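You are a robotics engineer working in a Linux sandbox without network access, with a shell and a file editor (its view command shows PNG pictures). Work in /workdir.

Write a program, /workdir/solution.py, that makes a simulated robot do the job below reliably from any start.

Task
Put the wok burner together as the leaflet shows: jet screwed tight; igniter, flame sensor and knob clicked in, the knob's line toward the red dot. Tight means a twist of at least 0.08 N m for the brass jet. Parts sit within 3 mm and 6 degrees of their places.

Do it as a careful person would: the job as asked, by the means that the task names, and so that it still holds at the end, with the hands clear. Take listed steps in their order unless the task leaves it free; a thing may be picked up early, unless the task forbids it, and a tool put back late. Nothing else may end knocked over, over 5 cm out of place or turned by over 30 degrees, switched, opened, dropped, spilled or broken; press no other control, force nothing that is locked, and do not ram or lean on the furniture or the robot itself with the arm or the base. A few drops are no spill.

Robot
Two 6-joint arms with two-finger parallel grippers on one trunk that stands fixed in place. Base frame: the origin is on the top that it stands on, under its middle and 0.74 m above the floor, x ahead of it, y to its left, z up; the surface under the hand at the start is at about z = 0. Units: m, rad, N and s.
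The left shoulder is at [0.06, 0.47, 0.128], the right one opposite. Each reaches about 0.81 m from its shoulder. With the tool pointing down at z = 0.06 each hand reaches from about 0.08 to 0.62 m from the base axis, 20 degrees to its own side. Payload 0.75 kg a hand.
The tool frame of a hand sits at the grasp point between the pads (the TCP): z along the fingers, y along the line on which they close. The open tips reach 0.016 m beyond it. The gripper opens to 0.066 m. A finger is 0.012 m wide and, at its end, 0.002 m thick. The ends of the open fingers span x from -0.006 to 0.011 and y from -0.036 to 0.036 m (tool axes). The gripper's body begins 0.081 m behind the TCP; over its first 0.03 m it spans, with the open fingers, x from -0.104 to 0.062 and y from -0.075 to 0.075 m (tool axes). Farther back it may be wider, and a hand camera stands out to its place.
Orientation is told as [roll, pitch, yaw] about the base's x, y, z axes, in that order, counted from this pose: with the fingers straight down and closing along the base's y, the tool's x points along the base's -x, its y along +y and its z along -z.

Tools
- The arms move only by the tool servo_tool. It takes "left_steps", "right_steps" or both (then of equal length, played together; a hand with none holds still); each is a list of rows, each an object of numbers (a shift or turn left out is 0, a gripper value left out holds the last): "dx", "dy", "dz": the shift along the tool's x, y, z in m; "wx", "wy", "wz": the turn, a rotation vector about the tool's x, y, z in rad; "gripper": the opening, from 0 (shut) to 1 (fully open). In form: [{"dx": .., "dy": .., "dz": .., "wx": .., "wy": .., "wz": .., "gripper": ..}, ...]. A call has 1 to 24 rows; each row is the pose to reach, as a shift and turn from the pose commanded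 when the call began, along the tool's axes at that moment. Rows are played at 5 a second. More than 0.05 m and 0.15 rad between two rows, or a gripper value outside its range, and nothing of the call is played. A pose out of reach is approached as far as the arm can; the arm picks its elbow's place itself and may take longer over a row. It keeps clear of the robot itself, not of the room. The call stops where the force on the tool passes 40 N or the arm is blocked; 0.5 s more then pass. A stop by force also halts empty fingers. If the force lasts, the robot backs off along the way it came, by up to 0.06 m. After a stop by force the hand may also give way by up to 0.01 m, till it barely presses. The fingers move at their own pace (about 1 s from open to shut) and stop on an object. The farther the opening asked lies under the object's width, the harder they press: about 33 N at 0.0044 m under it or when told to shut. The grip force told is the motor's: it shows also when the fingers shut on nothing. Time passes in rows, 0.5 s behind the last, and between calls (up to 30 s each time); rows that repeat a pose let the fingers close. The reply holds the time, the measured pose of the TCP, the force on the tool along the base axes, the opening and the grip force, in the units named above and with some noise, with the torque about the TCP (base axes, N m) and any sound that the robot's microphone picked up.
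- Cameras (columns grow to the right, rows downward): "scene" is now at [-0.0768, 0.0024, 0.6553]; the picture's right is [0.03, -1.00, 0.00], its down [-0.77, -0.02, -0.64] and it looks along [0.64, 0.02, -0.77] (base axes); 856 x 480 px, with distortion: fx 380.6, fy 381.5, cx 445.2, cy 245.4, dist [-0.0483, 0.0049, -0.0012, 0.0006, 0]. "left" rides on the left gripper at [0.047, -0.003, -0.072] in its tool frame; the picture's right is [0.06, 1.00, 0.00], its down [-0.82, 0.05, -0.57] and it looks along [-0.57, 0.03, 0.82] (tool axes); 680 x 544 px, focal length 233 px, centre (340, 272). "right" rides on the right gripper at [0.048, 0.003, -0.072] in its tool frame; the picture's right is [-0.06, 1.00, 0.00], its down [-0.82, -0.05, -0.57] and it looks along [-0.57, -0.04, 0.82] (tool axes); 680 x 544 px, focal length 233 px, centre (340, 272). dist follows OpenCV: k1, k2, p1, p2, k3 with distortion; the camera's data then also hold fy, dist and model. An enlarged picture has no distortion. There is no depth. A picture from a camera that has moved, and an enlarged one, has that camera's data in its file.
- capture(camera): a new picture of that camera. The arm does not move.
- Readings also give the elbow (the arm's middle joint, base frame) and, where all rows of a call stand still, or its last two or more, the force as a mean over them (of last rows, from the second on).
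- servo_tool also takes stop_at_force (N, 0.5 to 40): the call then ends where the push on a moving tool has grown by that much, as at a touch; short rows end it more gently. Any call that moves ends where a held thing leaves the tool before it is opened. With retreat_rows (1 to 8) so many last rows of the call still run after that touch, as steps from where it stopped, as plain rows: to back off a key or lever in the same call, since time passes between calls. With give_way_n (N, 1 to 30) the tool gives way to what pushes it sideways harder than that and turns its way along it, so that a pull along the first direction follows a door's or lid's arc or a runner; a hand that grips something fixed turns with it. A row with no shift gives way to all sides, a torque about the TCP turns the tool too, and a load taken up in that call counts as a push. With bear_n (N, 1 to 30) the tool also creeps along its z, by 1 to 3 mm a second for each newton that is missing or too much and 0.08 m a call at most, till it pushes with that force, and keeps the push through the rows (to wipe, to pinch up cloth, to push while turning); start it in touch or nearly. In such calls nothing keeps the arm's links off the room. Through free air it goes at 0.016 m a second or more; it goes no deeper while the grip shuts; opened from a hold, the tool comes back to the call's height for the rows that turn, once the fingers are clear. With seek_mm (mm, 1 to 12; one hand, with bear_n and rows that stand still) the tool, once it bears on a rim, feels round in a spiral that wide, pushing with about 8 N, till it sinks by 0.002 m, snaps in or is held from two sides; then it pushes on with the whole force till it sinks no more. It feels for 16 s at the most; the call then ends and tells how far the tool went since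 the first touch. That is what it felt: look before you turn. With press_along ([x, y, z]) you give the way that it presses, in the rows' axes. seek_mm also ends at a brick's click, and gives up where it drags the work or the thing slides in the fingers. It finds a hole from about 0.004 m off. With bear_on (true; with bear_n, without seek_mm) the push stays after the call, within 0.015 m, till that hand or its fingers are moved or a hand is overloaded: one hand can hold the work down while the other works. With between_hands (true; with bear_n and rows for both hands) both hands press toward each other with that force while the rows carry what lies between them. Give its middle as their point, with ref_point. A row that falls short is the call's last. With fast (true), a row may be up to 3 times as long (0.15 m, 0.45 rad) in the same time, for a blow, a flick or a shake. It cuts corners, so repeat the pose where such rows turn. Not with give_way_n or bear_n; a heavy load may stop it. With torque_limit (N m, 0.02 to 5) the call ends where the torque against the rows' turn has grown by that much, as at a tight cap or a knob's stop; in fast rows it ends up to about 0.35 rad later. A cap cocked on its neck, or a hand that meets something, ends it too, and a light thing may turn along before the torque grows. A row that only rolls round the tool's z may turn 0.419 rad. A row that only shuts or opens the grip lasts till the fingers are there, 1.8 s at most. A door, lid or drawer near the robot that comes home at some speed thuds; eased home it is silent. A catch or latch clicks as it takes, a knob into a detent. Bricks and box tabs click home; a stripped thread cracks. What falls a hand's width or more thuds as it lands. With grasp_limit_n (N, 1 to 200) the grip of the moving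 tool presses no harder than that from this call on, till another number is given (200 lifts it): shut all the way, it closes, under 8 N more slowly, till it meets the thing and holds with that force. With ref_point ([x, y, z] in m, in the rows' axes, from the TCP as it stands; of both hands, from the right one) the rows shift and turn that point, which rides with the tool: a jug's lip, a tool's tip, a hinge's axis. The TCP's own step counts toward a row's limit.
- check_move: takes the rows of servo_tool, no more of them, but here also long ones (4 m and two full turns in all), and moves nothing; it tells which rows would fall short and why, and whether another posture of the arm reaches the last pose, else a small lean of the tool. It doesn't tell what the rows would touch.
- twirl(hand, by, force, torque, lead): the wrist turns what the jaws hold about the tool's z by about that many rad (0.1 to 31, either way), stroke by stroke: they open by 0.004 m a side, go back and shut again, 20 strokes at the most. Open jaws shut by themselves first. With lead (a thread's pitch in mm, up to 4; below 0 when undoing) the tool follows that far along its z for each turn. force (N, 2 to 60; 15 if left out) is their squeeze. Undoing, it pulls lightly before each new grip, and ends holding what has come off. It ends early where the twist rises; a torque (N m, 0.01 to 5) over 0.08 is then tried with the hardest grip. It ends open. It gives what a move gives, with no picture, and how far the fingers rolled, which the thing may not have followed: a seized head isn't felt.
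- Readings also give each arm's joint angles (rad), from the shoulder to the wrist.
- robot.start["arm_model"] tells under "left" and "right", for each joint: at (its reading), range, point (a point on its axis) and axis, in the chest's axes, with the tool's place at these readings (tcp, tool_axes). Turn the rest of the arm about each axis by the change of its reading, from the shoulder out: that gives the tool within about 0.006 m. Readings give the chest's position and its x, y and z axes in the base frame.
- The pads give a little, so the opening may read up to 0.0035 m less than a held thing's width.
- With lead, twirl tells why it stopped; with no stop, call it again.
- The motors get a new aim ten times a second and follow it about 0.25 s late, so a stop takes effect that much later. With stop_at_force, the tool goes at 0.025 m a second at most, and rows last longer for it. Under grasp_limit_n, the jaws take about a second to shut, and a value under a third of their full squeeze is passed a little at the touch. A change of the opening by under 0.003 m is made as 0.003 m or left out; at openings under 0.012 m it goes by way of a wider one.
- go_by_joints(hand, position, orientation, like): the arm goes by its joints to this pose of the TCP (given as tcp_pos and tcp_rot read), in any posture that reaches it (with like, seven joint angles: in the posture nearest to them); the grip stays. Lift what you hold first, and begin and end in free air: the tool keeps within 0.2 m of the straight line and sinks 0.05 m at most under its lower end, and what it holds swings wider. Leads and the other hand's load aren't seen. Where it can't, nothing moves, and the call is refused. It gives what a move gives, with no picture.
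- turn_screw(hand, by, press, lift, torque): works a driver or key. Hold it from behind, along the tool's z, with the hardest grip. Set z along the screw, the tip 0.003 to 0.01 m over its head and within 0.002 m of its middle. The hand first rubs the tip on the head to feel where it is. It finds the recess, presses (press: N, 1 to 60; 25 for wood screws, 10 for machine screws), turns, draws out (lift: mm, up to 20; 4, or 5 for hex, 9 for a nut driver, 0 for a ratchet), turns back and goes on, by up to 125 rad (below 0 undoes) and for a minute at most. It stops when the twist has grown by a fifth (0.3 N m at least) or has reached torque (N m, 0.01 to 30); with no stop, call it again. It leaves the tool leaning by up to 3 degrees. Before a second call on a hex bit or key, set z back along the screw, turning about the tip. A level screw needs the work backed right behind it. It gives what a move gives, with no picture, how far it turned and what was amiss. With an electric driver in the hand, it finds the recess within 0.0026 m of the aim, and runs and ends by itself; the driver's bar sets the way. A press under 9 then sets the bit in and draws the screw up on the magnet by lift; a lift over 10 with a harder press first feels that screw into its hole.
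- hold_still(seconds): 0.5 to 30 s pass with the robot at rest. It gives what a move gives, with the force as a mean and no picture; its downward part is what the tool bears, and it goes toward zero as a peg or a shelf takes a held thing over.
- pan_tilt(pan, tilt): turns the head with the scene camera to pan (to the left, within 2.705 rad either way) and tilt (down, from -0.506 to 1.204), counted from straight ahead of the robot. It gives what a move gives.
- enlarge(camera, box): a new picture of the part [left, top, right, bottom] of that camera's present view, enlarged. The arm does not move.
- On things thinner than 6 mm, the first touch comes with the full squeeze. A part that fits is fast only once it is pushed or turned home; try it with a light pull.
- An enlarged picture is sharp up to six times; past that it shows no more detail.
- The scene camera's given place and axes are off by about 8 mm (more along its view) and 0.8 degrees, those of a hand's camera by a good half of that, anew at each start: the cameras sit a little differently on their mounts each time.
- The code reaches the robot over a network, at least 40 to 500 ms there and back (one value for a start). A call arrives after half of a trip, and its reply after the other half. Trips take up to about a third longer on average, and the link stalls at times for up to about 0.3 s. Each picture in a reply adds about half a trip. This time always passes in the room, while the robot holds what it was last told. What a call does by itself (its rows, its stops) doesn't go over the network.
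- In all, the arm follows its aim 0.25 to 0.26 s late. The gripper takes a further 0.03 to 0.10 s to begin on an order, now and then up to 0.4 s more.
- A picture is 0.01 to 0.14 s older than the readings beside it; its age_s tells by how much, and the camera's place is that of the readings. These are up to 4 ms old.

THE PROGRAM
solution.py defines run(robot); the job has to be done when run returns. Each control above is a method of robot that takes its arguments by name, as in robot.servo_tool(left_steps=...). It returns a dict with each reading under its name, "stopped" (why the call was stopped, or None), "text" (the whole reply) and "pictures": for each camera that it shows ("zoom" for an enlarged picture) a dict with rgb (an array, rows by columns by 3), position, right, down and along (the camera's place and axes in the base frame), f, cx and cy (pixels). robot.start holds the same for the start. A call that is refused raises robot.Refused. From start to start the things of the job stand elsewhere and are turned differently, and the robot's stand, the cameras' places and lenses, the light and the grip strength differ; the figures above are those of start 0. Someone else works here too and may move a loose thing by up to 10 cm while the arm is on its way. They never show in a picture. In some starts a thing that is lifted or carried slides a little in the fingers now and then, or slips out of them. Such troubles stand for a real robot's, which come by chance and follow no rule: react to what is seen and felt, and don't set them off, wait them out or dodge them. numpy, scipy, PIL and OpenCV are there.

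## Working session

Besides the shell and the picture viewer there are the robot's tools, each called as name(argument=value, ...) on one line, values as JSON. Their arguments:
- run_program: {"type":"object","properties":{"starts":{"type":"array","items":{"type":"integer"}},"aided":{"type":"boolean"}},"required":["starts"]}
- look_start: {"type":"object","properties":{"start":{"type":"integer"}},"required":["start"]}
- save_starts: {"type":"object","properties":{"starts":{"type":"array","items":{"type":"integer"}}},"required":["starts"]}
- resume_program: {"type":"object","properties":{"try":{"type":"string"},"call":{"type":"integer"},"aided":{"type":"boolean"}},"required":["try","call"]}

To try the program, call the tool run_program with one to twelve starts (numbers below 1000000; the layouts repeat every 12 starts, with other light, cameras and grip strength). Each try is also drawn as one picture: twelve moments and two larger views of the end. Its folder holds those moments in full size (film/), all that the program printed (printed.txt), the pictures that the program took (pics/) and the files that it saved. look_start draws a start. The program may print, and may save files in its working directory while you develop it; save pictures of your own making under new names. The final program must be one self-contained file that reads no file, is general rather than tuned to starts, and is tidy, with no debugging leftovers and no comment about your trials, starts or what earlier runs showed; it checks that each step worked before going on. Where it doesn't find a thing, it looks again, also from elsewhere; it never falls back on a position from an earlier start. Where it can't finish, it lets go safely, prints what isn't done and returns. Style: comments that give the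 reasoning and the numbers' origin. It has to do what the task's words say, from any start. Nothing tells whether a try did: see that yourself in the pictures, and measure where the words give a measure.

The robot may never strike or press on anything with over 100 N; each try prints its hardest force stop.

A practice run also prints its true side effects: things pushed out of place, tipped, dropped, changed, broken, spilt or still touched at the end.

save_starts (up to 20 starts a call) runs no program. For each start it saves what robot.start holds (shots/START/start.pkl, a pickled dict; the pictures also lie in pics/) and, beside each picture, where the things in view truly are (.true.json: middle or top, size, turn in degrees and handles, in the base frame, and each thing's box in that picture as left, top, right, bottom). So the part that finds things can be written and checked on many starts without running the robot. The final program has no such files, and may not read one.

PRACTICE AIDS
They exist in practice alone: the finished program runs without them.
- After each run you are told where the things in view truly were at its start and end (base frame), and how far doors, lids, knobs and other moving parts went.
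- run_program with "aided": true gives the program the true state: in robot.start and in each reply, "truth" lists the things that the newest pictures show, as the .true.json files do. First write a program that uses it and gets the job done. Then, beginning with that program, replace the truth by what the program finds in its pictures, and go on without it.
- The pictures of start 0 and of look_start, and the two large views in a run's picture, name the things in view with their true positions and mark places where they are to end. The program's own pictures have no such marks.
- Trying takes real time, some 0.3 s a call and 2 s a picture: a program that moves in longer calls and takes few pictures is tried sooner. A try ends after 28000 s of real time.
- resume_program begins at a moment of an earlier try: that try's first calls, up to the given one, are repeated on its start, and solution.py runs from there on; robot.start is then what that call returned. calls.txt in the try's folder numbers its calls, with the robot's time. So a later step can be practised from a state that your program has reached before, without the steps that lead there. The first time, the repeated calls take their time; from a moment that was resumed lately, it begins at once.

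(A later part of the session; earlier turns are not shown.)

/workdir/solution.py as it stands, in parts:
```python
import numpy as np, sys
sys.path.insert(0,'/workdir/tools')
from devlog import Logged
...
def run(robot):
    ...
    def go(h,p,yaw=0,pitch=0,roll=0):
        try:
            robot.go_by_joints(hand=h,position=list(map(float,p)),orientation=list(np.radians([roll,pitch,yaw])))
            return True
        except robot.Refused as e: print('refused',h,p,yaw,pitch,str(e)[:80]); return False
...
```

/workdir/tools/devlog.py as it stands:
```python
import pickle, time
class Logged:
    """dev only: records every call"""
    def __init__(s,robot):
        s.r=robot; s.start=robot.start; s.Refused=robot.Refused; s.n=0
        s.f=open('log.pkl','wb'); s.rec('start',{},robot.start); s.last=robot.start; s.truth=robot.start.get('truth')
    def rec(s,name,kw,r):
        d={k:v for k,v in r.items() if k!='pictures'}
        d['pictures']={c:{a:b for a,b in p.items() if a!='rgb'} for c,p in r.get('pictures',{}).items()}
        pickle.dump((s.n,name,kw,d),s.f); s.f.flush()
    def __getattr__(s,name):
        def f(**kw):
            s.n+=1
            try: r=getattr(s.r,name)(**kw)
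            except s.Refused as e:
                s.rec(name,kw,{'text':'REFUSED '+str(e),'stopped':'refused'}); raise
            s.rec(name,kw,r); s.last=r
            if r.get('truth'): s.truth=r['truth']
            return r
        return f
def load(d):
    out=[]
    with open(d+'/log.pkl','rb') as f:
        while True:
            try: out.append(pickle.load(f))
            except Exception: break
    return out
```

View /tmp/b.png

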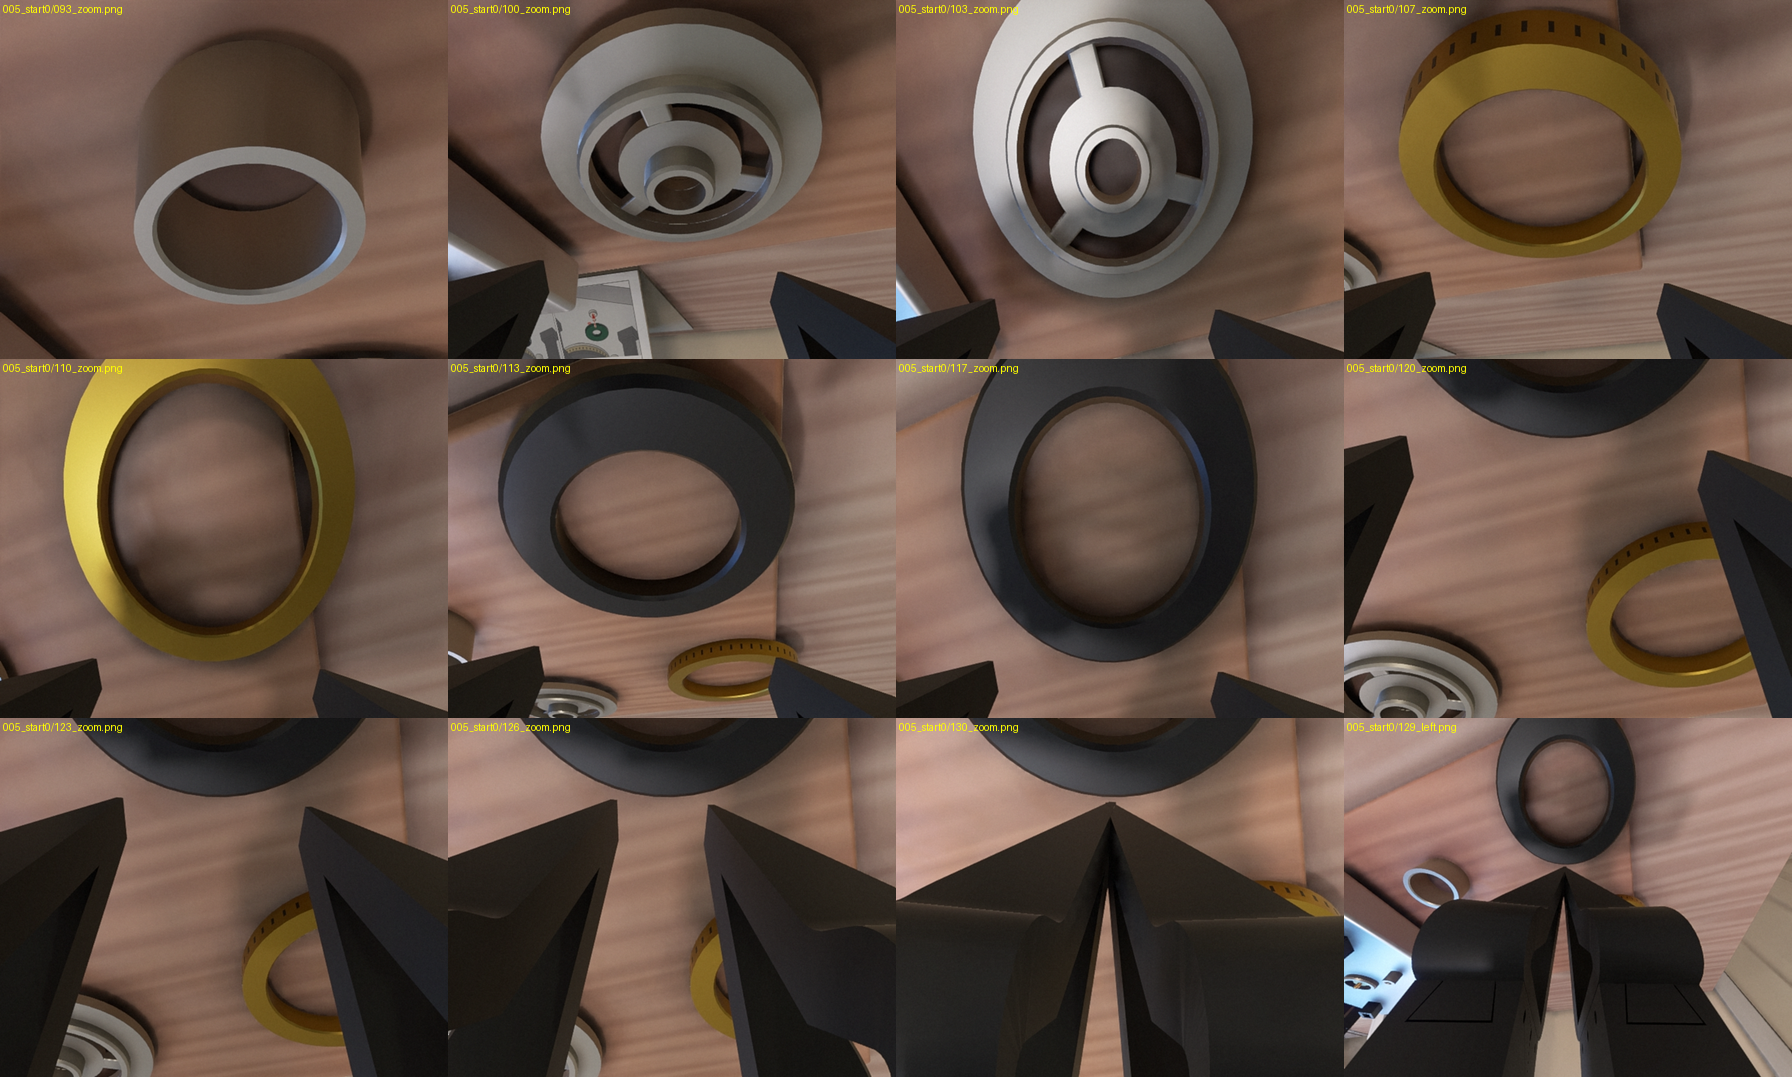

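```bash
mkdir -p /workdir/src && cd /workdir && cat > src/a_geom.py <<'EOF'
import itertools

import cv2
import numpy as np
from scipy.spatial import ConvexHull
from scipy.spatial.transform import Rotation

MM = 1e-3
DEG = np.pi / 180
X, Y, Z = np.eye(3)


# ----------------------------------------------------------------------------- poses
# A pose is a 4 x 4 matrix. A twist is a shift and a rotation vector, in that order.

def unit(v):
    v = np.asarray(v, float)
    return v / (np.linalg.norm(v, axis=-1, keepdims=True) + 1e-12)


def length(v):
    return float(np.linalg.norm(v))


def angle_between(a, b):
    return float(np.arccos(np.clip(unit(a) @ unit(b), -1, 1)))


def wrap(angle, period=2 * np.pi):
    return (angle + period / 2) % period - period / 2


def heading(angle):
    return np.array([np.cos(angle), np.sin(angle), 0.0])


def bearing(v):
    return float(np.arctan2(v[1], v[0]))


def turn(vector):
    return cv2.Rodrigues(np.asarray(vector, float))[0]


def turn_vector(matrix):
    return Rotation.from_matrix(matrix).as_rotvec()


def turn_onto(a, b):
    """The smallest rotation that takes direction a to direction b."""
    axis = np.cross(a, b)
    if length(axis) < 1e-9:
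        axis = np.cross(a, X if abs(a[0]) < 0.9 else Y)
    return turn(unit(axis) * angle_between(a, b))


def pose(position=(0, 0, 0), rotation=np.eye(3)):
    T = np.eye(4)
    T[:3, :3], T[:3, 3] = rotation, position
    return T


def inverse(T):
    return pose(-T[:3, :3].T @ T[:3, 3], T[:3, :3].T)


def carry(T, points):
    return np.asarray(points, float) @ T[:3, :3].T + T[:3, 3]


def shifted(T, shift):
    return pose(shift) @ T


def motion(twist, pivot):
    """The rigid motion that turns about pivot and then shifts."""
    R = turn(twist[3:])
    return pose(pivot - R @ pivot + twist[:3], R)


def twist_of(M, pivot):
    return np.r_[carry(M, pivot) - pivot, turn_vector(M[:3, :3])]


def twist_between(A, B):
    return twist_of(B @ inverse(A), A[:3, 3])


def blend(A, B, share):
    return motion(share * twist_between(A, B), A[:3, 3]) @ A


# ----------------------------------------------------------------------------- solids
# Every thing is a few turned or flat-faced solids. A solid tells which of its edges can
# show from a point of view, and where it cuts a ray; that is all that the vision needs.

CREASE = np.cos(25 * DEG)   # faces that meet more flatly than this show no edge


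class Turned:
    """A solid of revolution. The profile (radius, height; mm) runs counter-clockwise."""

    def __init__(self, profile, at=(0, 0), paint=None):
        self.a = np.array(profile, float) * MM
        self.b = np.roll(self.a, -1, axis=0)
        self.at = np.r_[at, 0] * MM
        self.paint = paint
        self.normal = unit((self.b - self.a)[:, ::-1] * [1, -1])
        radius, low, high = self.a[:, 0].max(), self.a[:, 1].min(), self.a[:, 1].max()
        self.middle = self.at + Z * (low + high) / 2
        self.reach = np.hypot(radius, (high - low) / 2)

    def edges(self, eye, spacing):
        """Lists (points, tangents, outward); outward is zero except on the outline."""
        eye = eye - self.at
        found = []
        for (r, z), end, before, after in zip(self.a, self.b, np.roll(self.normal, 1, 0),
                                              self.normal):
            if r > 0:
                angles = np.linspace(0, 2 * np.pi, max(10, int(2 * np.pi * r / spacing)), False)
                radial = np.c_[np.cos(angles), np.sin(angles), 0 * angles]
                sight = np.c_[radial @ eye - r, np.full(len(angles), eye[2] - z)]
                one, two = sight @ before > 0, sight @ after > 0
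                outline = (one != two) & (before[0] * after[1] > before[1] * after[0])
                keep = outline | (one & two & (before @ after < CREASE))
                out = (radial * (before + after)[0] + Z * (before + after)[1]) * outline[:, None]
                tangent = radial[:, [1, 0, 2]] * [-1, 1, 0]
                found.append(((self.at + r * radial + z * Z)[keep], tangent[keep], out[keep]))
            if abs(after[0]) > 0.2 and r + end[0] > 0:
                # The two lines along which the sight grazes a cylinder or cone.
                cosine = (r - after[1] / after[0] * (eye[2] - z)) / (length(eye[:2]) + 1e-9)
                count = int(length(end - (r, z)) / spacing + 0.5)
                if abs(cosine) < 1 and count:
                    share = (np.arange(count)[:, None] + 0.5) / count
                    for side in (1, -1):
                        radial = heading(bearing(eye) + side * np.arccos(cosine))
                        p, q = r * radial + z * Z, end[0] * radial + end[1] * Z
                        found.append((self.at + p + share * (q - p), unit(q - p) + 0 * share,
                                      after[0] * radial + after[1] * Z + 0 * share))
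        return found

    def cut(self, origins, rays):
        """How far along each ray its first crossing of the surface lies (inf: none)."""
        o, d = (origins - self.at)[:, :, None], rays[:, :, None]
        (r0, z0), (r1, z1) = self.a.T, self.b.T
        level = z0 == z1
        with np.errstate(all="ignore"):
            t = (z0[level] - o[:, 2]) / d[:, 2]
            r = np.hypot(o[:, 0] + t * d[:, 0], o[:, 1] + t * d[:, 1])
            cuts = [np.where((t > 0) & ((r - r0[level]) * (r - r1[level]) <= 0), t, np.inf)]
            r0, z0, r1, z1 = (v[~level & (r0 + r1 > 0)] for v in (r0, z0, r1, z1))
            slope = (r1 - r0) / (z1 - z0)
            start, rate = r0 + slope * (o[:, 2] - z0), slope * d[:, 2]
            a = d[:, 0] ** 2 + d[:, 1] ** 2 - rate ** 2
            b = o[:, 0] * d[:, 0] + o[:, 1] * d[:, 1] - start * rate
            root = np.sqrt(b * b - a * (o[:, 0] ** 2 + o[:, 1] ** 2 - start ** 2))
            for t in ((-b - root) / a, (-b + root) / a):
                z = o[:, 2] + t * d[:, 2]
                cuts.append(np.where((t > 0) & ((z - z0) * (z - z1) <= 0), t, np.inf))
        return np.hstack(cuts).min(1)

    def distance(self, points):
        """Distance from the surface, below zero inside."""
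        p = points - self.at
        p = np.c_[np.hypot(p[:, 0], p[:, 1]), p[:, 2]][:, None] - self.a
        side = self.b - self.a
        share = np.clip((p * side).sum(2) / (side * side).sum(1), 0, 1)
        gaps = np.linalg.norm(p - share[..., None] * side, axis=2)
        spans = (p[..., 1] >= 0) != (p[..., 1] >= side[:, 1])
        before = (p[..., 0] * side[:, 1] < p[..., 1] * side[:, 0]) == (side[:, 1] > 0)
        inside = (spans & before).sum(1) % 2
        return gaps[:, self.a[:, 0] + self.b[:, 0] > 0].min(1) * (1 - 2 * inside)


class Block:
    """The convex hull of some corners (mm)."""

    def __init__(self, corners, paint=None, creases=True):
        self.corners = np.array(corners, float) * MM
        self.paint = paint
        hull = ConvexHull(self.corners)
        self.planes = np.unique(hull.equations.round(7), axis=0)
        self.middle = self.corners.mean(0)
        self.reach = np.linalg.norm(self.corners - self.middle, axis=1).max()
        self.triangles = self.corners[hull.simplices]
        self.lines = []
        for i, neighbours in enumerate(hull.neighbors):
            for k, j in enumerate(neighbours):
                one, two = hull.equations[[i, j], :3]
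                if i < j and one @ two < 0.99999:
                    p, q = self.corners[np.delete(hull.simplices[i], k)]
                    self.lines.append((p, q, one, two, creases and one @ two < CREASE))

    def edges(self, eye, spacing):
        found = []
        for p, q, one, two, sharp in self.lines:
            facing = int(one @ (eye - p) > 0) + int(two @ (eye - p) > 0)
            count = int(length(q - p) / spacing + 0.5)
            if count and (facing == 1 or (facing == 2 and sharp)):
                share = (np.arange(count)[:, None] + 0.5) / count
                found.append((p + share * (q - p), unit(q - p) + 0 * share,
                              (one + two) * (facing == 1) + 0 * share))
        return found

    def cut(self, origins, rays):
        rate = rays @ self.planes[:, :3].T + 1e-15
        t = -(origins @ self.planes[:, :3].T + self.planes[:, 3]) / rate
        enter = np.where(rate < 0, t, 0).max(1).clip(0)
        leave = np.where(rate > 0, t, np.inf).min(1)
        return np.where(enter < leave, enter, np.inf)

    def distance(self, points):
        return (points @ self.planes[:, :3].T + self.planes[:, 3]).max(1)


def box(xs, ys, zs, angle=0.0, **kind):
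    return Block(np.array(list(itertools.product(xs, ys, zs))) @ turn(angle * Z).T, **kind)


class Body:
    """Solids that move as one, and where they are."""

    def __init__(self, solids, T=None, spacing=1.5 * MM):
        self.solids, self.T, self.spacing = solids, T, spacing

    def at(self, T):
        return Body(self.solids, T, self.spacing)

    def edges(self, eye):
        eye = carry(inverse(self.T), eye)
        found = [e for solid in self.solids for e in solid.edges(eye, self.spacing)]
        points, tangents, outward = (np.vstack(column) for column in zip(*found))
        R = self.T[:3, :3]
        return carry(self.T, points), tangents @ R.T, outward @ R.T

    def cut(self, origins, rays):
        """For unit rays: the distance to the first surface, and the number of its solid."""
        origins, rays = carry(inverse(self.T), origins) + 0 * rays, rays @ self.T[:3, :3]
        first, which = np.full(len(rays), np.inf), np.full(len(rays), -1)
        for number, solid in enumerate(self.solids):
            to = solid.middle - origins
            along = (to * rays).sum(1).clip(0)
            near = np.flatnonzero((to * to).sum(1) - along ** 2 <= 1.01 * solid.reach ** 2)
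            if len(near):
                t = solid.cut(origins[near], rays[near])
                nearer = t < first[near]
                first[near[nearer]], which[near[nearer]] = t[nearer], number
        return first, which

    def distance(self, points, limit):
        """Distance of each point from the body, as far as it is under the limit."""
        points = carry(inverse(self.T), points)
        least = np.full(len(points), limit)
        for solid in self.solids:
            near = ((points - solid.middle) ** 2).sum(1) < (solid.reach + limit) ** 2
            if near.any():
                least[near] = np.minimum(least[near], solid.distance(points[near]))
        return least


EOF
cat > src/b_vision.py <<'EOF'
# ----------------------------------------------------------------------------- pictures

DIRECTIONS = 8      # edge directions that are told apart in the coarse search


def camera_pose(picture):
    axes = np.c_[picture["right"], picture["down"], picture["along"]]
    return pose(picture["position"], Rotation.from_matrix(axes).as_matrix())


class View:
    """A picture without distortion and the best known pose T of its camera."""

    def __init__(self, picture, T):
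        self.rgb, self.f, self.T = np.asarray(picture["rgb"]), picture["f"], T
        # The cameras count from the corner of the first pixel, arrays from its middle.
        self.centre = np.array([picture["cx"], picture["cy"]]) - 0.5
        self.size = np.array(self.rgb.shape[1::-1])
        # In logarithms an edge is as strong in the shade as in the light; the added
        # constant keeps the grain of black areas down.
        self.levels = [np.log(cv2.GaussianBlur(self.rgb.astype(np.float32), (0, 0), 0.8) + 30)]
        self.responses = {}

    @property
    def eye(self):
        return self.T[:3, 3]

    def level(self, k):
        """The picture halved k times."""
        while len(self.levels) <= k:
            self.levels.append(cv2.pyrDown(self.levels[-1]))
        return self.levels[k]

    def project(self, points):
        local = carry(inverse(self.T), points)
        depth = np.maximum(local[..., 2], 1e-4)
        return self.f * local[..., :2] / depth[..., None] + self.centre, depth

    def rays(self, pixels):
        flat = (np.atleast_2d(pixels) - self.centre) / self.f
        return unit(np.c_[flat, np.ones(len(flat))]) @ self.T[:3, :3].T

    def shows(self, points, margin=3):
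        pixels, depth = self.project(points)
        return (depth > 0.02) & ((pixels > margin) & (pixels < self.size - 1 - margin)).all(-1)

    def response(self, k):
        """For each direction a map from 0 to 1: is there an edge with that normal close by?"""
        if k not in self.responses:
            gx, gy = (cv2.Sobel(self.level(k), -1, *d, scale=1 / 8) for d in ((1, 0), (0, 1)))
            xx, yy, xy = (gx * gx).sum(2), (gy * gy).sum(2), (gx * gy).sum(2)
            maps = []
            for angle in np.arange(DIRECTIONS) * 2 * np.pi / DIRECTIONS:
                match = (float(np.cos(angle)) * (xx - yy) + float(np.sin(angle)) * 2 * xy)
                match = (match / (xx + yy + EDGE ** 2)).clip(0) ** 2
                match[[0, -1]], match[:, [0, -1]] = 0, 0
                maps.append(match)
            self.responses[k] = np.array(maps)
        return self.responses[k]


EDGE = 0.045    # slope of the log colour per pixel at which an edge counts half


class Trace:
    """The edges of some bodies as one view should show them, and how they move in it
    when the bodies move by a twist about the pivot."""

    def __init__(self, view, bodies, blockers, pivot):
        self.view = view
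        parts = [body.edges(view.eye) for body in bodies]
        points, tangents, outward = (np.vstack(column) for column in zip(*parts))
        keep = np.flatnonzero(view.shows(points))
        for body in list(bodies) + list(blockers):
            rays = unit(view.eye - points[keep])
            # Started a little off the surface, or an edge would hide itself.
            starts = points[keep] + 0.3 * MM * rays + 0.05 * MM * outward[keep]
            keep = keep[body.cut(starts, rays)[0] > np.linalg.norm(view.eye - starts, axis=1)]
        self.points, self.tangents, self.outward = points[keep], tangents[keep], outward[keep]
        self.place(np.eye(4), pivot)

    def place(self, M, pivot):
        view, points = self.view, carry(M, self.points)
        self.pixels, depth = view.project(points)
        self.scale = view.f / depth
        right, down, along = view.T[:3, :3].T
        flat = (self.pixels - view.centre) / view.f
        by_shift = (np.array([right, down]) - flat[..., None] * along) * self.scale[:, None, None]
        by_turn = np.cross((points - carry(M, pivot))[:, None], by_shift)
        self.rates = np.concatenate([by_shift, by_turn], axis=2)
        tangents = np.einsum("nij,nj->ni", by_shift, self.tangents @ M[:3, :3].T)
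        self.normals = unit(tangents[:, ::-1] * [1, -1])

    def scores(self, twists, grain, most=250):
        """For each twist the share of edge points that land within about grain (m) of an
        edge of their own direction."""
        some = np.linspace(0, len(self.points) - 1, min(most, len(self.points))).astype(int)
        k = int(np.clip(np.round(np.log2(np.median(self.scale) * grain / 1.5)), 0, 4))
        maps = self.view.response(k)
        normals = self.normals[some]
        direction = np.round(np.arctan2(normals[:, 1], normals[:, 0]) / np.pi * DIRECTIONS)
        pixels = self.pixels[some, :, None] + self.rates[some] @ twists.T
        u, v = (pixels / 2 ** k + 0.5).astype(np.int32).transpose(1, 0, 2)
        return maps[direction.astype(int)[:, None] % DIRECTIONS,
                    v.clip(0, maps.shape[1] - 1), u.clip(0, maps.shape[2] - 1)].mean(0)

    def measure(self, reach):
        """Looks along each point's normal for the likeliest edge within about reach (m).
        Gives its offset and the reach in pixels, and its strength from 0 to 1."""
        reach = np.maximum(self.scale * reach, 1.0)
        k = int(np.clip(np.log2(np.median(reach) / 2.5), 0, 3))
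        steps = np.arange(-12, 13)
        sideways = self.normals[:, ::-1] * [1, -1]
        strips = []
        for side in (-1.5, 0, 1.5):
            at = ((self.pixels / 2 ** k + side * sideways)[:, None]
                  + steps[:, None] * self.normals[:, None]).astype(np.float32)
            strips.append(cv2.remap(self.view.level(k), at[..., 0], at[..., 1],
                                    cv2.INTER_LINEAR, borderMode=cv2.BORDER_REPLICATE))
        mean = sum(strips) / 3
        across = np.linalg.norm(mean[:, 2:] - mean[:, :-2], axis=2) / 2
        lengthwise = np.linalg.norm(strips[2] - strips[0], axis=2)[:, 2:-2] / 3
        before, here, after = across[:, :-2], across[:, 1:-1], across[:, 2:]
        peak = (here >= before) & (here > after)
        between = 0.5 * (after - before) / np.maximum(2 * here - before - after, 1e-9) * peak
        offsets = (steps[2:-2] + between) * 2 ** k
        strength = peak * here ** 2 / (here ** 2 + 4 * lengthwise ** 2 + EDGE ** 2)
        best = (strength * np.exp(-0.5 * (offsets / reach[:, None]) ** 2)).argmax(1)
        rows = np.arange(len(best))
        return offsets[rows, best], reach, strength[rows, best]


def spread(shift, tilt, spin=None, axes=np.eye(3)):
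    """How unsure a pose is: a matrix that makes twists of unit normal noise."""
    tilt = np.broadcast_to(tilt, 2)
    S = np.zeros((6, 6))
    S[:3, :3] = axes * np.broadcast_to(shift, 3)
    S[3:, 3:] = axes * np.r_[tilt, tilt[0] if spin is None else spin]
    return S


class Fit:
    """Moves some bodies as one until their edges lie on those in the views.

    M is that motion, support the share of the visible edges that were found, and
    cover the covariance of the twist that is left about the pivot."""

    def __init__(self, views, bodies, blockers, pivot, unsure, grain=2 * MM, search=True):
        self.pivot, self.unsure = pivot, unsure
        self.M, self.support, self.count = np.eye(4), 0.0, 0
        self.cover = unsure @ unsure.T
        traces = self.trace(views, bodies, blockers)
        if not traces:
            return
        starts = self.search(traces, grain) if search else [np.eye(4)]
        tried = [self.refine(traces, M, grain * np.array([1, 0.7, 0.5, 0.3])) for M in starts]
        self.M = max(tried, key=lambda result: result[1])[0]
        self.traces = self.trace(views, bodies, blockers)
        if self.traces:
            reaches = np.geomspace(max(grain / 2, 0.4 * MM), 0.25 * MM, 6)
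            self.M, self.support, self.cover = self.refine(self.traces, self.M, reaches)
            self.count = sum(len(trace.points) for trace in self.traces)

    def trace(self, views, bodies, blockers):
        """The edges that show after the motion so far, carried back to before it."""
        moved, back = [body.at(self.M @ body.T) for body in bodies], inverse(self.M)
        traces = [Trace(view, moved, blockers, self.pivot) for view in views]
        for trace in traces:
            trace.points = carry(back, trace.points)
            trace.tangents = trace.tangents @ self.M[:3, :3]
        return [trace for trace in traces if len(trace.points) >= 8]

    def search(self, traces, grain, count=2500, rounds=4, kept=4):
        """Tries random twists, breeds the best, and gives a few that differ."""
        random = np.random.default_rng(0)
        shares = np.sqrt([len(trace.points) for trace in traces])
        swarm = random.normal(size=(count, 6))
        for k in range(rounds):
            twists = swarm @ self.unsure.T
            coarse = grain * (2 if k < 2 else 1)
            merit = shares @ [trace.scores(twists, coarse) for trace in traces] / shares.sum()
            order = np.argsort(0.002 * (swarm ** 2).sum(1) - merit)
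            parents = swarm[order[:40]]
            swarm = np.repeat(parents, count // 80, axis=0)
            swarm = np.r_[parents, swarm + 0.4 * 0.55 ** k * random.normal(size=swarm.shape)]
        moves = np.vstack([trace.rates / trace.scale[:, None, None] for trace in traces])[::5]
        chosen = [np.zeros(6)]
        for twist in twists[order[:150]]:
            if len(chosen) < kept and all(
                    np.sqrt(((moves @ (twist - other)) ** 2).sum(1).mean()) > grain / 2
                    for other in chosen):
                chosen.append(twist)
        return [motion(twist, self.pivot) for twist in chosen]

    def refine(self, traces, M, reaches):
        """Least squares on the distances to the nearest edges, with a shrinking reach."""
        prior = np.linalg.inv(self.unsure @ self.unsure.T)
        for reach in reaches:
            H, g, found = prior.copy(), -prior @ twist_of(M, self.pivot), []
            for trace in traces:
                trace.place(M, self.pivot)
                offset, pixels, strength = trace.measure(reach)
                found.append(strength * np.exp(-0.5 * (offset / pixels) ** 2))
                J = np.einsum("ni,nij->nj", trace.normals, trace.rates)
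                weighted = J.T * (found[-1] * strength / pixels ** 2)
                H, g = H + weighted @ J, g + weighted @ offset
            M = motion(np.linalg.solve(H, g), carry(M, self.pivot)) @ M
        return M, float(np.concatenate(found).mean()), np.linalg.inv(H)


EOF
cat > tools/dev.py <<'EOF'
import sys, json, glob, os, pickle
sys.path.insert(0,'/workdir/tools')
for _f in sorted(glob.glob('/workdir/src/[a-y]_*.py')):
    exec(compile(open(_f).read(),_f,'exec'))
from PIL import Image
from devlog import load
np.set_printoptions(precision=2,suppress=True,linewidth=160)
R0=np.diag([-1.,1,-1])
def pic(path):
    d=json.load(open(path[:-4]+'.json')); d['rgb']=np.array(Image.open(path).convert('RGB')); return d
def rawview(path):
    p=pic(path); v=View(p,camera_pose(p)); v.T0=v.T.copy(); v.name=path; return v
def draw(view,bodies,blockers=(),img=None,color=(0,255,0),sc=1):
    if img is None: img=cv2.resize(view.rgb,None,fx=sc,fy=sc,interpolation=cv2.INTER_CUBIC)
    t=Trace(view,bodies,blockers,np.zeros(3))
    for u,v in (t.pixels+.5)*sc-.5:
        cv2.circle(img,(int(round(u*8)),int(round(v*8))),7,color,-1,cv2.LINE_AA,3)
    return img
def mont(ims,cols,out='/tmp/a.png',sc=1,labels=None):
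    ims=[cv2.resize(i,None,fx=sc,fy=sc,interpolation=cv2.INTER_AREA) for i in ims]
    h=max(i.shape[0] for i in ims); w=max(i.shape[1] for i in ims)
    W=np.zeros((h*((len(ims)+cols-1)//cols),w*cols,3),np.uint8)
    for k,i in enumerate(ims):
        if labels: cv2.putText(i,str(labels[k]),(3,13),0,0.45,(255,255,0),1,cv2.LINE_AA)
        W[k//cols*h:k//cols*h+i.shape[0],k%cols*w:k%cols*w+i.shape[1]]=i
    Image.fromarray(W).save(out)
def tcp(r,h): return pose(r[h+'_tcp_pos'],Rotation.from_euler('xyz',r[h+'_tcp_rot']).as_matrix()@R0)
def onplane(v,px,z):
    r=v.rays(np.array(px,float)); return v.eye+r*((z-v.eye[2])/r[:,2])[:,None]
def tw(t): return np.r_[t[:3]/MM,t[3:]/DEG]
EOF
cat > /tmp/t.py <<'EOF'
exec(open('/workdir/tools/dev.py').read())
v=rawview('runs/002_start0/pics/010_zoom.png')
B=pose([0.347,0.044,0.046],turn(-3*DEG*Z))
for n,px,z in [('dot',(395,330),0),('ring',(418,122),8),('sl',(229,99),14),('sr',(610,121),14),('spin',(384,405),6),('corner',(757,478),0),('cl',(5,473),0),('s1',(610,254),18),('s2',(570,285),18),('s3',(637,348),18),('s4',(676,314),18)]:
    print(n,carry(inverse(B),onplane(v,px,0.046+z*MM))/MM)
EOF
python3 /tmp/t.py
```

```text
dot [[-58.49  -3.76   0.  ]]
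ring [[26.05 -3.37  8.  ]]
sl [[26.47 66.97 14.  ]]
sr [[ 27.79 -74.28  14.  ]]
spin [[-91.21  -3.83   6.  ]]
corner [[-104.81 -128.95    0.  ]]
cl [[-123.24  118.81    0.  ]]
s1 [[-32.86 -76.59  18.  ]]
s2 [[-46.6  -63.43  18.  ]]
s3 [[-69.52 -87.16  18.  ]]
s4 [[-55.2  -99.92  18.  ]]
```

```bash
cd /workdir && cat > tools/ba.py <<'EOF'
exec(open('/workdir/tools/dev.py').read())
def adjust(make,P,views,poses,free=None,reaches=(1.5,1,0.7,0.5,0.4,0.3,0.25,0.2,0.2),spacing=1.5*MM,blockers=None):
    """make(P)->solids; one object pose per view group. Nearest-point differences give the Jacobian."""
    from scipy.spatial import cKDTree
    free=free or list(P)
    for reach in reaches:
        n=len(free); N=n+6*len(views); H=np.diag(np.r_[np.full(n,3.),np.tile([1e4]*3+[100]*3,len(views))]); g=np.zeros(N); sup=[]
        base=make(P); pert=[make({**P,k:P[k]+0.002}) for k in free]
        for i,group in enumerate(views):
            b=Body(base,poses[i],spacing)
            pe=[Body(s,poses[i],spacing).edges(group[0].eye)[0] for s in pert]; trees=[cKDTree(p) for p in pe]
            for v in group:
                t=Trace(v,[b],blockers(v) if blockers else [],poses[i][:3,3])
                if len(t.points)<5: continue
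                off,px,st=t.measure(reach*MM); w=st*st*np.exp(-.5*(off/px)**2)/px**2; sup.append((st*np.exp(-.5*(off/px)**2)).mean())
                J=np.zeros((len(off),N)); J[:,n+6*i:n+6*i+6]=np.einsum('ni,nij->nj',t.normals,t.rates)
                for j in range(n):
                    d,ix=trees[j].query(t.points)
                    J[:,j]=np.where(d<0.02*MM,((v.project(pe[j][ix])[0]-t.pixels)*t.normals).sum(1)/0.002,0)
                H+=(J.T*w)@J; g+=(J.T*w)@off
        s=np.linalg.solve(H,g)
        for j,k in enumerate(free): P[k]+=s[j]
        for i in range(len(views)): poses[i]=motion(s[n+6*i:n+6*i+6],poses[i][:3,3])@poses[i]
    sd=np.sqrt(np.diag(np.linalg.inv(H)))
    print('support',np.round(sup,2)); print(', '.join('%s=%.2f(%.2f)'%(k,P[k],sd[j]) for j,k in enumerate(free)))
    return P
EOF
cat > /tmp/t.py <<'EOF'
exec(open('/workdir/tools/ba.py').read())
import time
P=dict(xf=-162.5,xb=112.5,yw=125,dot=-84,dr=4,sp=-116,sy=70,sr=8,sh=14,si=3.3,sc=1.2,rr=20.3,rh=8,ri=16,rc=1.5,br=8,bh=6,tr=3,th=16,kr=8,kh=6,kc=1.2,kr2=3,kh2=24,a0=93.5,a1=126.5,aw=9.5,ah=18,i0=97.5,i1=122.5,iw=5.5)
def make(P):
    globals().update(P)
    s=[Turned([(0,0),(dr,0),(dr,.1),(0,.1)],(dot,0)),Turned([(ri,0),(rr,0),(rr,rh-rc),(rr-rc,rh),(ri,rh)]),Turned([(0,0),(br,0),(br,bh),(tr,bh),(tr,th-1),(tr-1,th),(0,th)]),
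     Turned([(0,0),(kr,0),(kr,kh-kc),(kr-kc,kh),(kr2,kh),(kr2,kh2-1.2),(kr2-1.2,kh2),(0,kh2)],(sp,0))]
    s+=[Turned([(si,0),(sr,0),(sr,sh),(si+sc,sh),(si,sh-sc)],(0,y)) for y in (sy,-sy)]
    for k in range(4):
        an=(45+90*k)*DEG
        s+=[box((a0,i0),(-aw,aw),(0,ah),an),box((i1,a1),(-aw,aw),(0,ah),an),box((a0+.5,a1-.5),(iw,aw),(0,ah),an),box((a0+.5,a1-.5),(-aw,-iw),(0,ah),an)]
    return s
D='runs/005_start0/pics/'
groups=[['runs/002_start0/pics/009_zoom.png','runs/002_start0/pics/010_zoom.png']]+[[D+'%03d_right.png'%k] for k in (3,6,8,10,13,15,17,20)]+[[D+'%03d_left.png'%k] for k in (70,72,75,77,79,82,84)]+[[D+'%03d_right.png'%k,D+'%03d_zoom.png'%(k+1)] for k in (24,28,31,35)]
views=[[rawview(f) for f in g] for g in groups]
B=pose([0.347,0.044,0.052],turn(-3*DEG*Z))@pose([0.025,0,0])
poses=[];ims=[]
for g in views:
    t=time.time()
    b=Body(make(P),B); v=g[0]
    f=Fit(g[:1],[b],[],v.eye+v.T[:3,2]*0.085 if g is not views[0] else B[:3,3],spread(8*MM,3*DEG),3*MM)
    print(g[0].name[-13:],tw(twist_of(f.M,f.pivot)),round(f.support,2),f.count,round(time.time()-t,1))
    poses.append(f.M@B); ims.append(draw(v,[b.at(poses[-1])]))
mont(ims[:12],4,sc=0.55)
pickle.dump(poses,open('/tmp/poses.pkl','wb'))
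EOF
python3 /tmp/t.py
```

```text
/009_zoom.png [ 0.18 -3.45 -2.71 -0.43 -0.58  0.25] 0.58 1937 0.2
003_right.png [-7.45 -1.97 -4.55 -0.88 -1.3   0.38] 0.51 1695 0.1
006_right.png [-6.56  2.07 -3.59 -1.07 -0.64  0.78] 0.46 1872 0.2
008_right.png [-6.79  3.23 -2.53 -0.77 -0.69  1.07] 0.44 1443 0.1
010_right.png [-7.7   7.29 -1.19 -0.8  -0.89  1.51] 0.46 1746 0.2
013_right.png [-8.54  4.97 -3.68 -1.25 -0.51  1.06] 0.4 1810 0.1
015_right.png [-8.46 -4.79 -3.56 -0.81 -1.48  0.73] 0.44 1866 0.2
017_right.png [-5.86 -2.96 -5.15 -1.06 -1.97  0.93] 0.38 1805 0.1
020_right.png [-10.53   8.23  -3.7   -1.09  -0.3    1.53] 0.46 1793 0.2
/070_left.png [-9.35  0.36 -0.66  1.1   1.29  3.85] 0.46 1824 0.2
/072_left.png [-11.7    2.36   0.55   1.06   1.8    3.67] 0.5 1638 0.1
/075_left.png [-11.33   1.31  -1.11   1.09   2.66   3.59] 0.46 1316 0.1
/077_left.png [-11.68  -3.16  -1.02  -0.16   3.99   1.95] 0.39 1687 0.1
/079_left.png [-11.78   4.41  -0.09   1.7    1.15   3.8 ] 0.44 1726 0.1
/082_left.png [-5.2   2.96 -0.28  1.17  0.76  3.88] 0.42 1862 0.1
/084_left.png [-6.96  1.57 -1.23  1.45  0.38  3.82] 0.35 1780 0.2
024_right.png [-9.45  6.9  -1.22 -0.84 -0.57  1.62] 0.42 1347 0.1
028_right.png [-9.53  7.77 -1.66 -0.84 -0.5   1.84] 0.45 1742 0.1
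031_right.png [-6.63  6.37 -0.34 -1.02 -0.79  1.46] 0.41 1478 0.1
035_right.png [-5.28  4.63 -3.45 -0.91 -0.87  1.24] 0.51 1842 0.1
```

View /tmp/a.png

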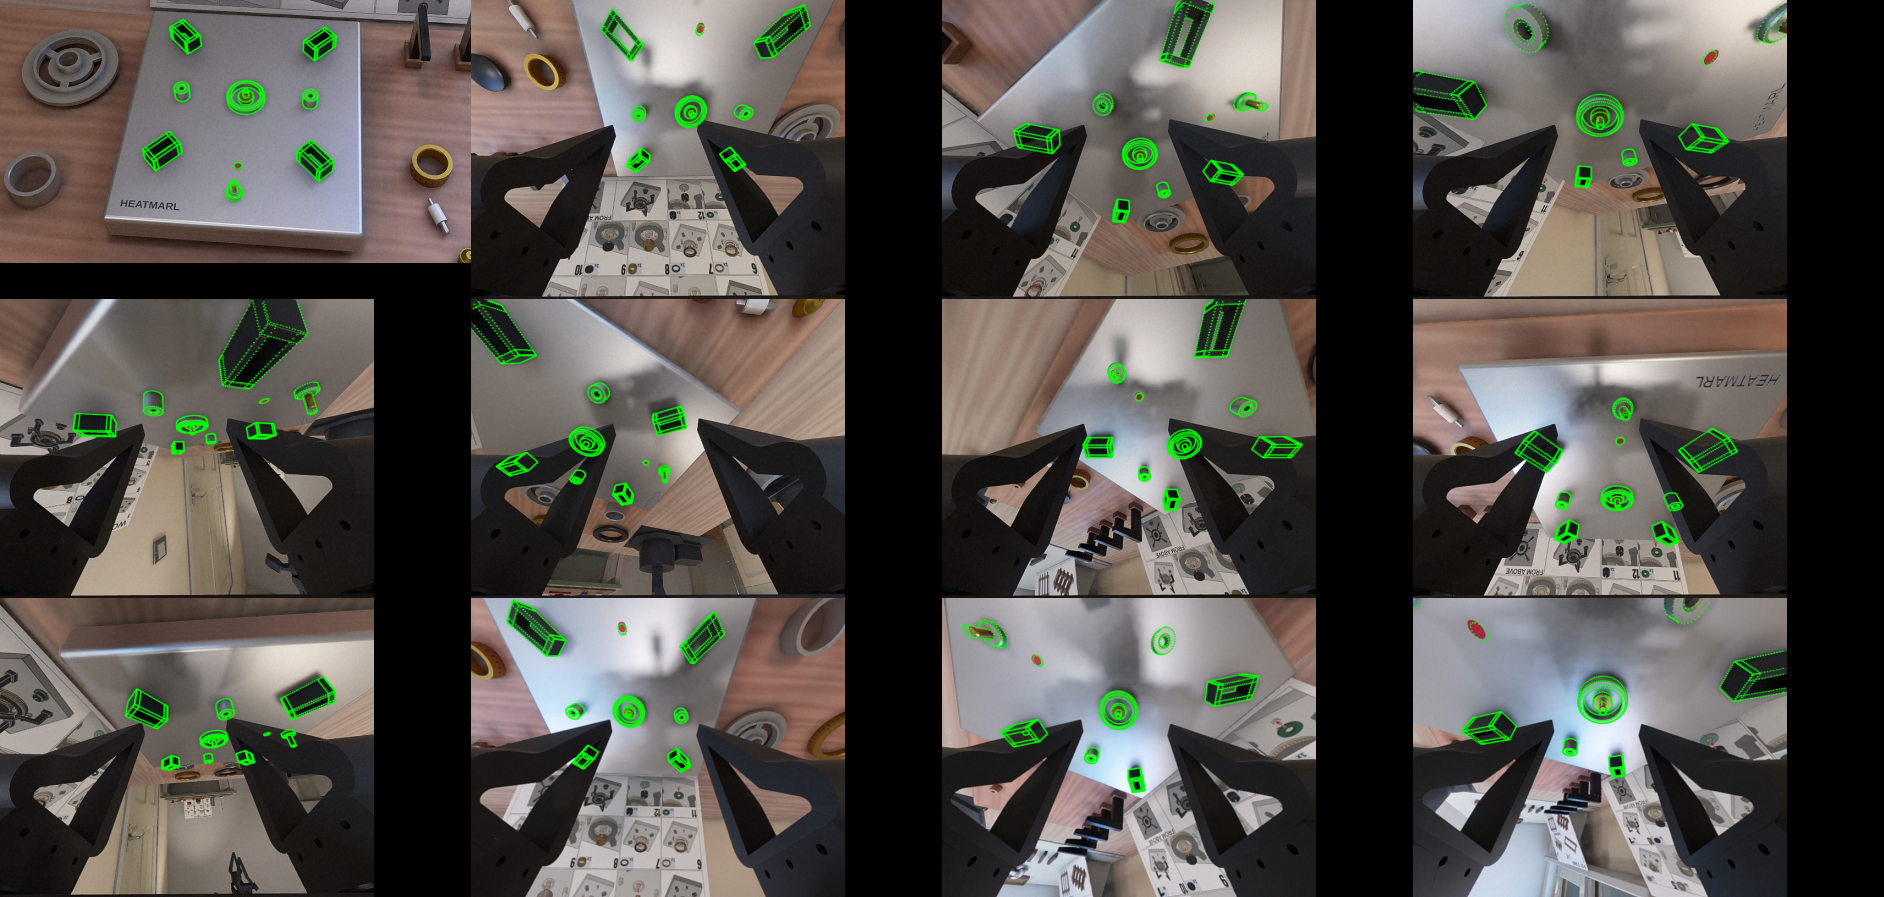

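```bash
cd /workdir && sed -n '1,/^B=pose/p' /tmp/t.py > /tmp/t1.py && cp /tmp/t1.py /tmp/t2.py && cat >> /tmp/t2.py <<'EOF'
poses=pickle.load(open('/tmp/poses.pkl','rb'))
free=[k for k in P if k not in('sy','xf','xb','yw')]
adjust(make,P,views,poses,free)
pickle.dump((P,poses),open('/tmp/poses2.pkl','wb'))
ims=[]
for g,T in zip(views,poses):
    if len(g)>1: ims.append(draw(g[1],[Body(make(P)+[box((xf,xb),(-yw,yw),(-40,0))],T,1*MM)]))
ims.append(draw(views[0][0],[Body(make(P)+[box((xf,xb),(-yw,yw),(-40,0))],poses[0],3*MM)]))
mont([i[:480,:680] if k not in(0,5) else i[:,100:780] for k,i in enumerate(ims)],3,sc=0.9)
EOF
time python3 /tmp/t2.py
```

```text
support [0.68 0.63 0.59 0.55 0.56 0.54 0.43 0.52 0.46 0.49 0.54 0.6  0.6  0.5  0.53 0.49 0.42 0.55 0.55 0.49 0.26 0.49 0.42 0.58 0.64]
dot=-85.29(0.04), dr=3.76(0.03), sp=-116.68(0.04), sr=8.13(0.01), sh=13.93(0.03), si=3.01(0.03), sc=1.21(0.03), rr=19.86(0.02), rh=6.84(0.03), ri=15.95(0.02), rc=0.11(0.02), br=7.97(0.03), bh=3.68(0.04), tr=2.90(0.04), th=16.26(0.10), kr=8.16(0.02), kh=5.38(0.05), kc=1.13(0.03), kr2=2.91(0.02), kh2=22.21(0.13), a0=93.25(0.03), a1=125.94(0.04), aw=9.13(0.01), ah=17.52(0.02), i0=97.05(0.03), i1=122.23(0.04), iw=5.41(0.01)
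real	0m34.091s
user	0m53.304s
sys	0m0.148s
```

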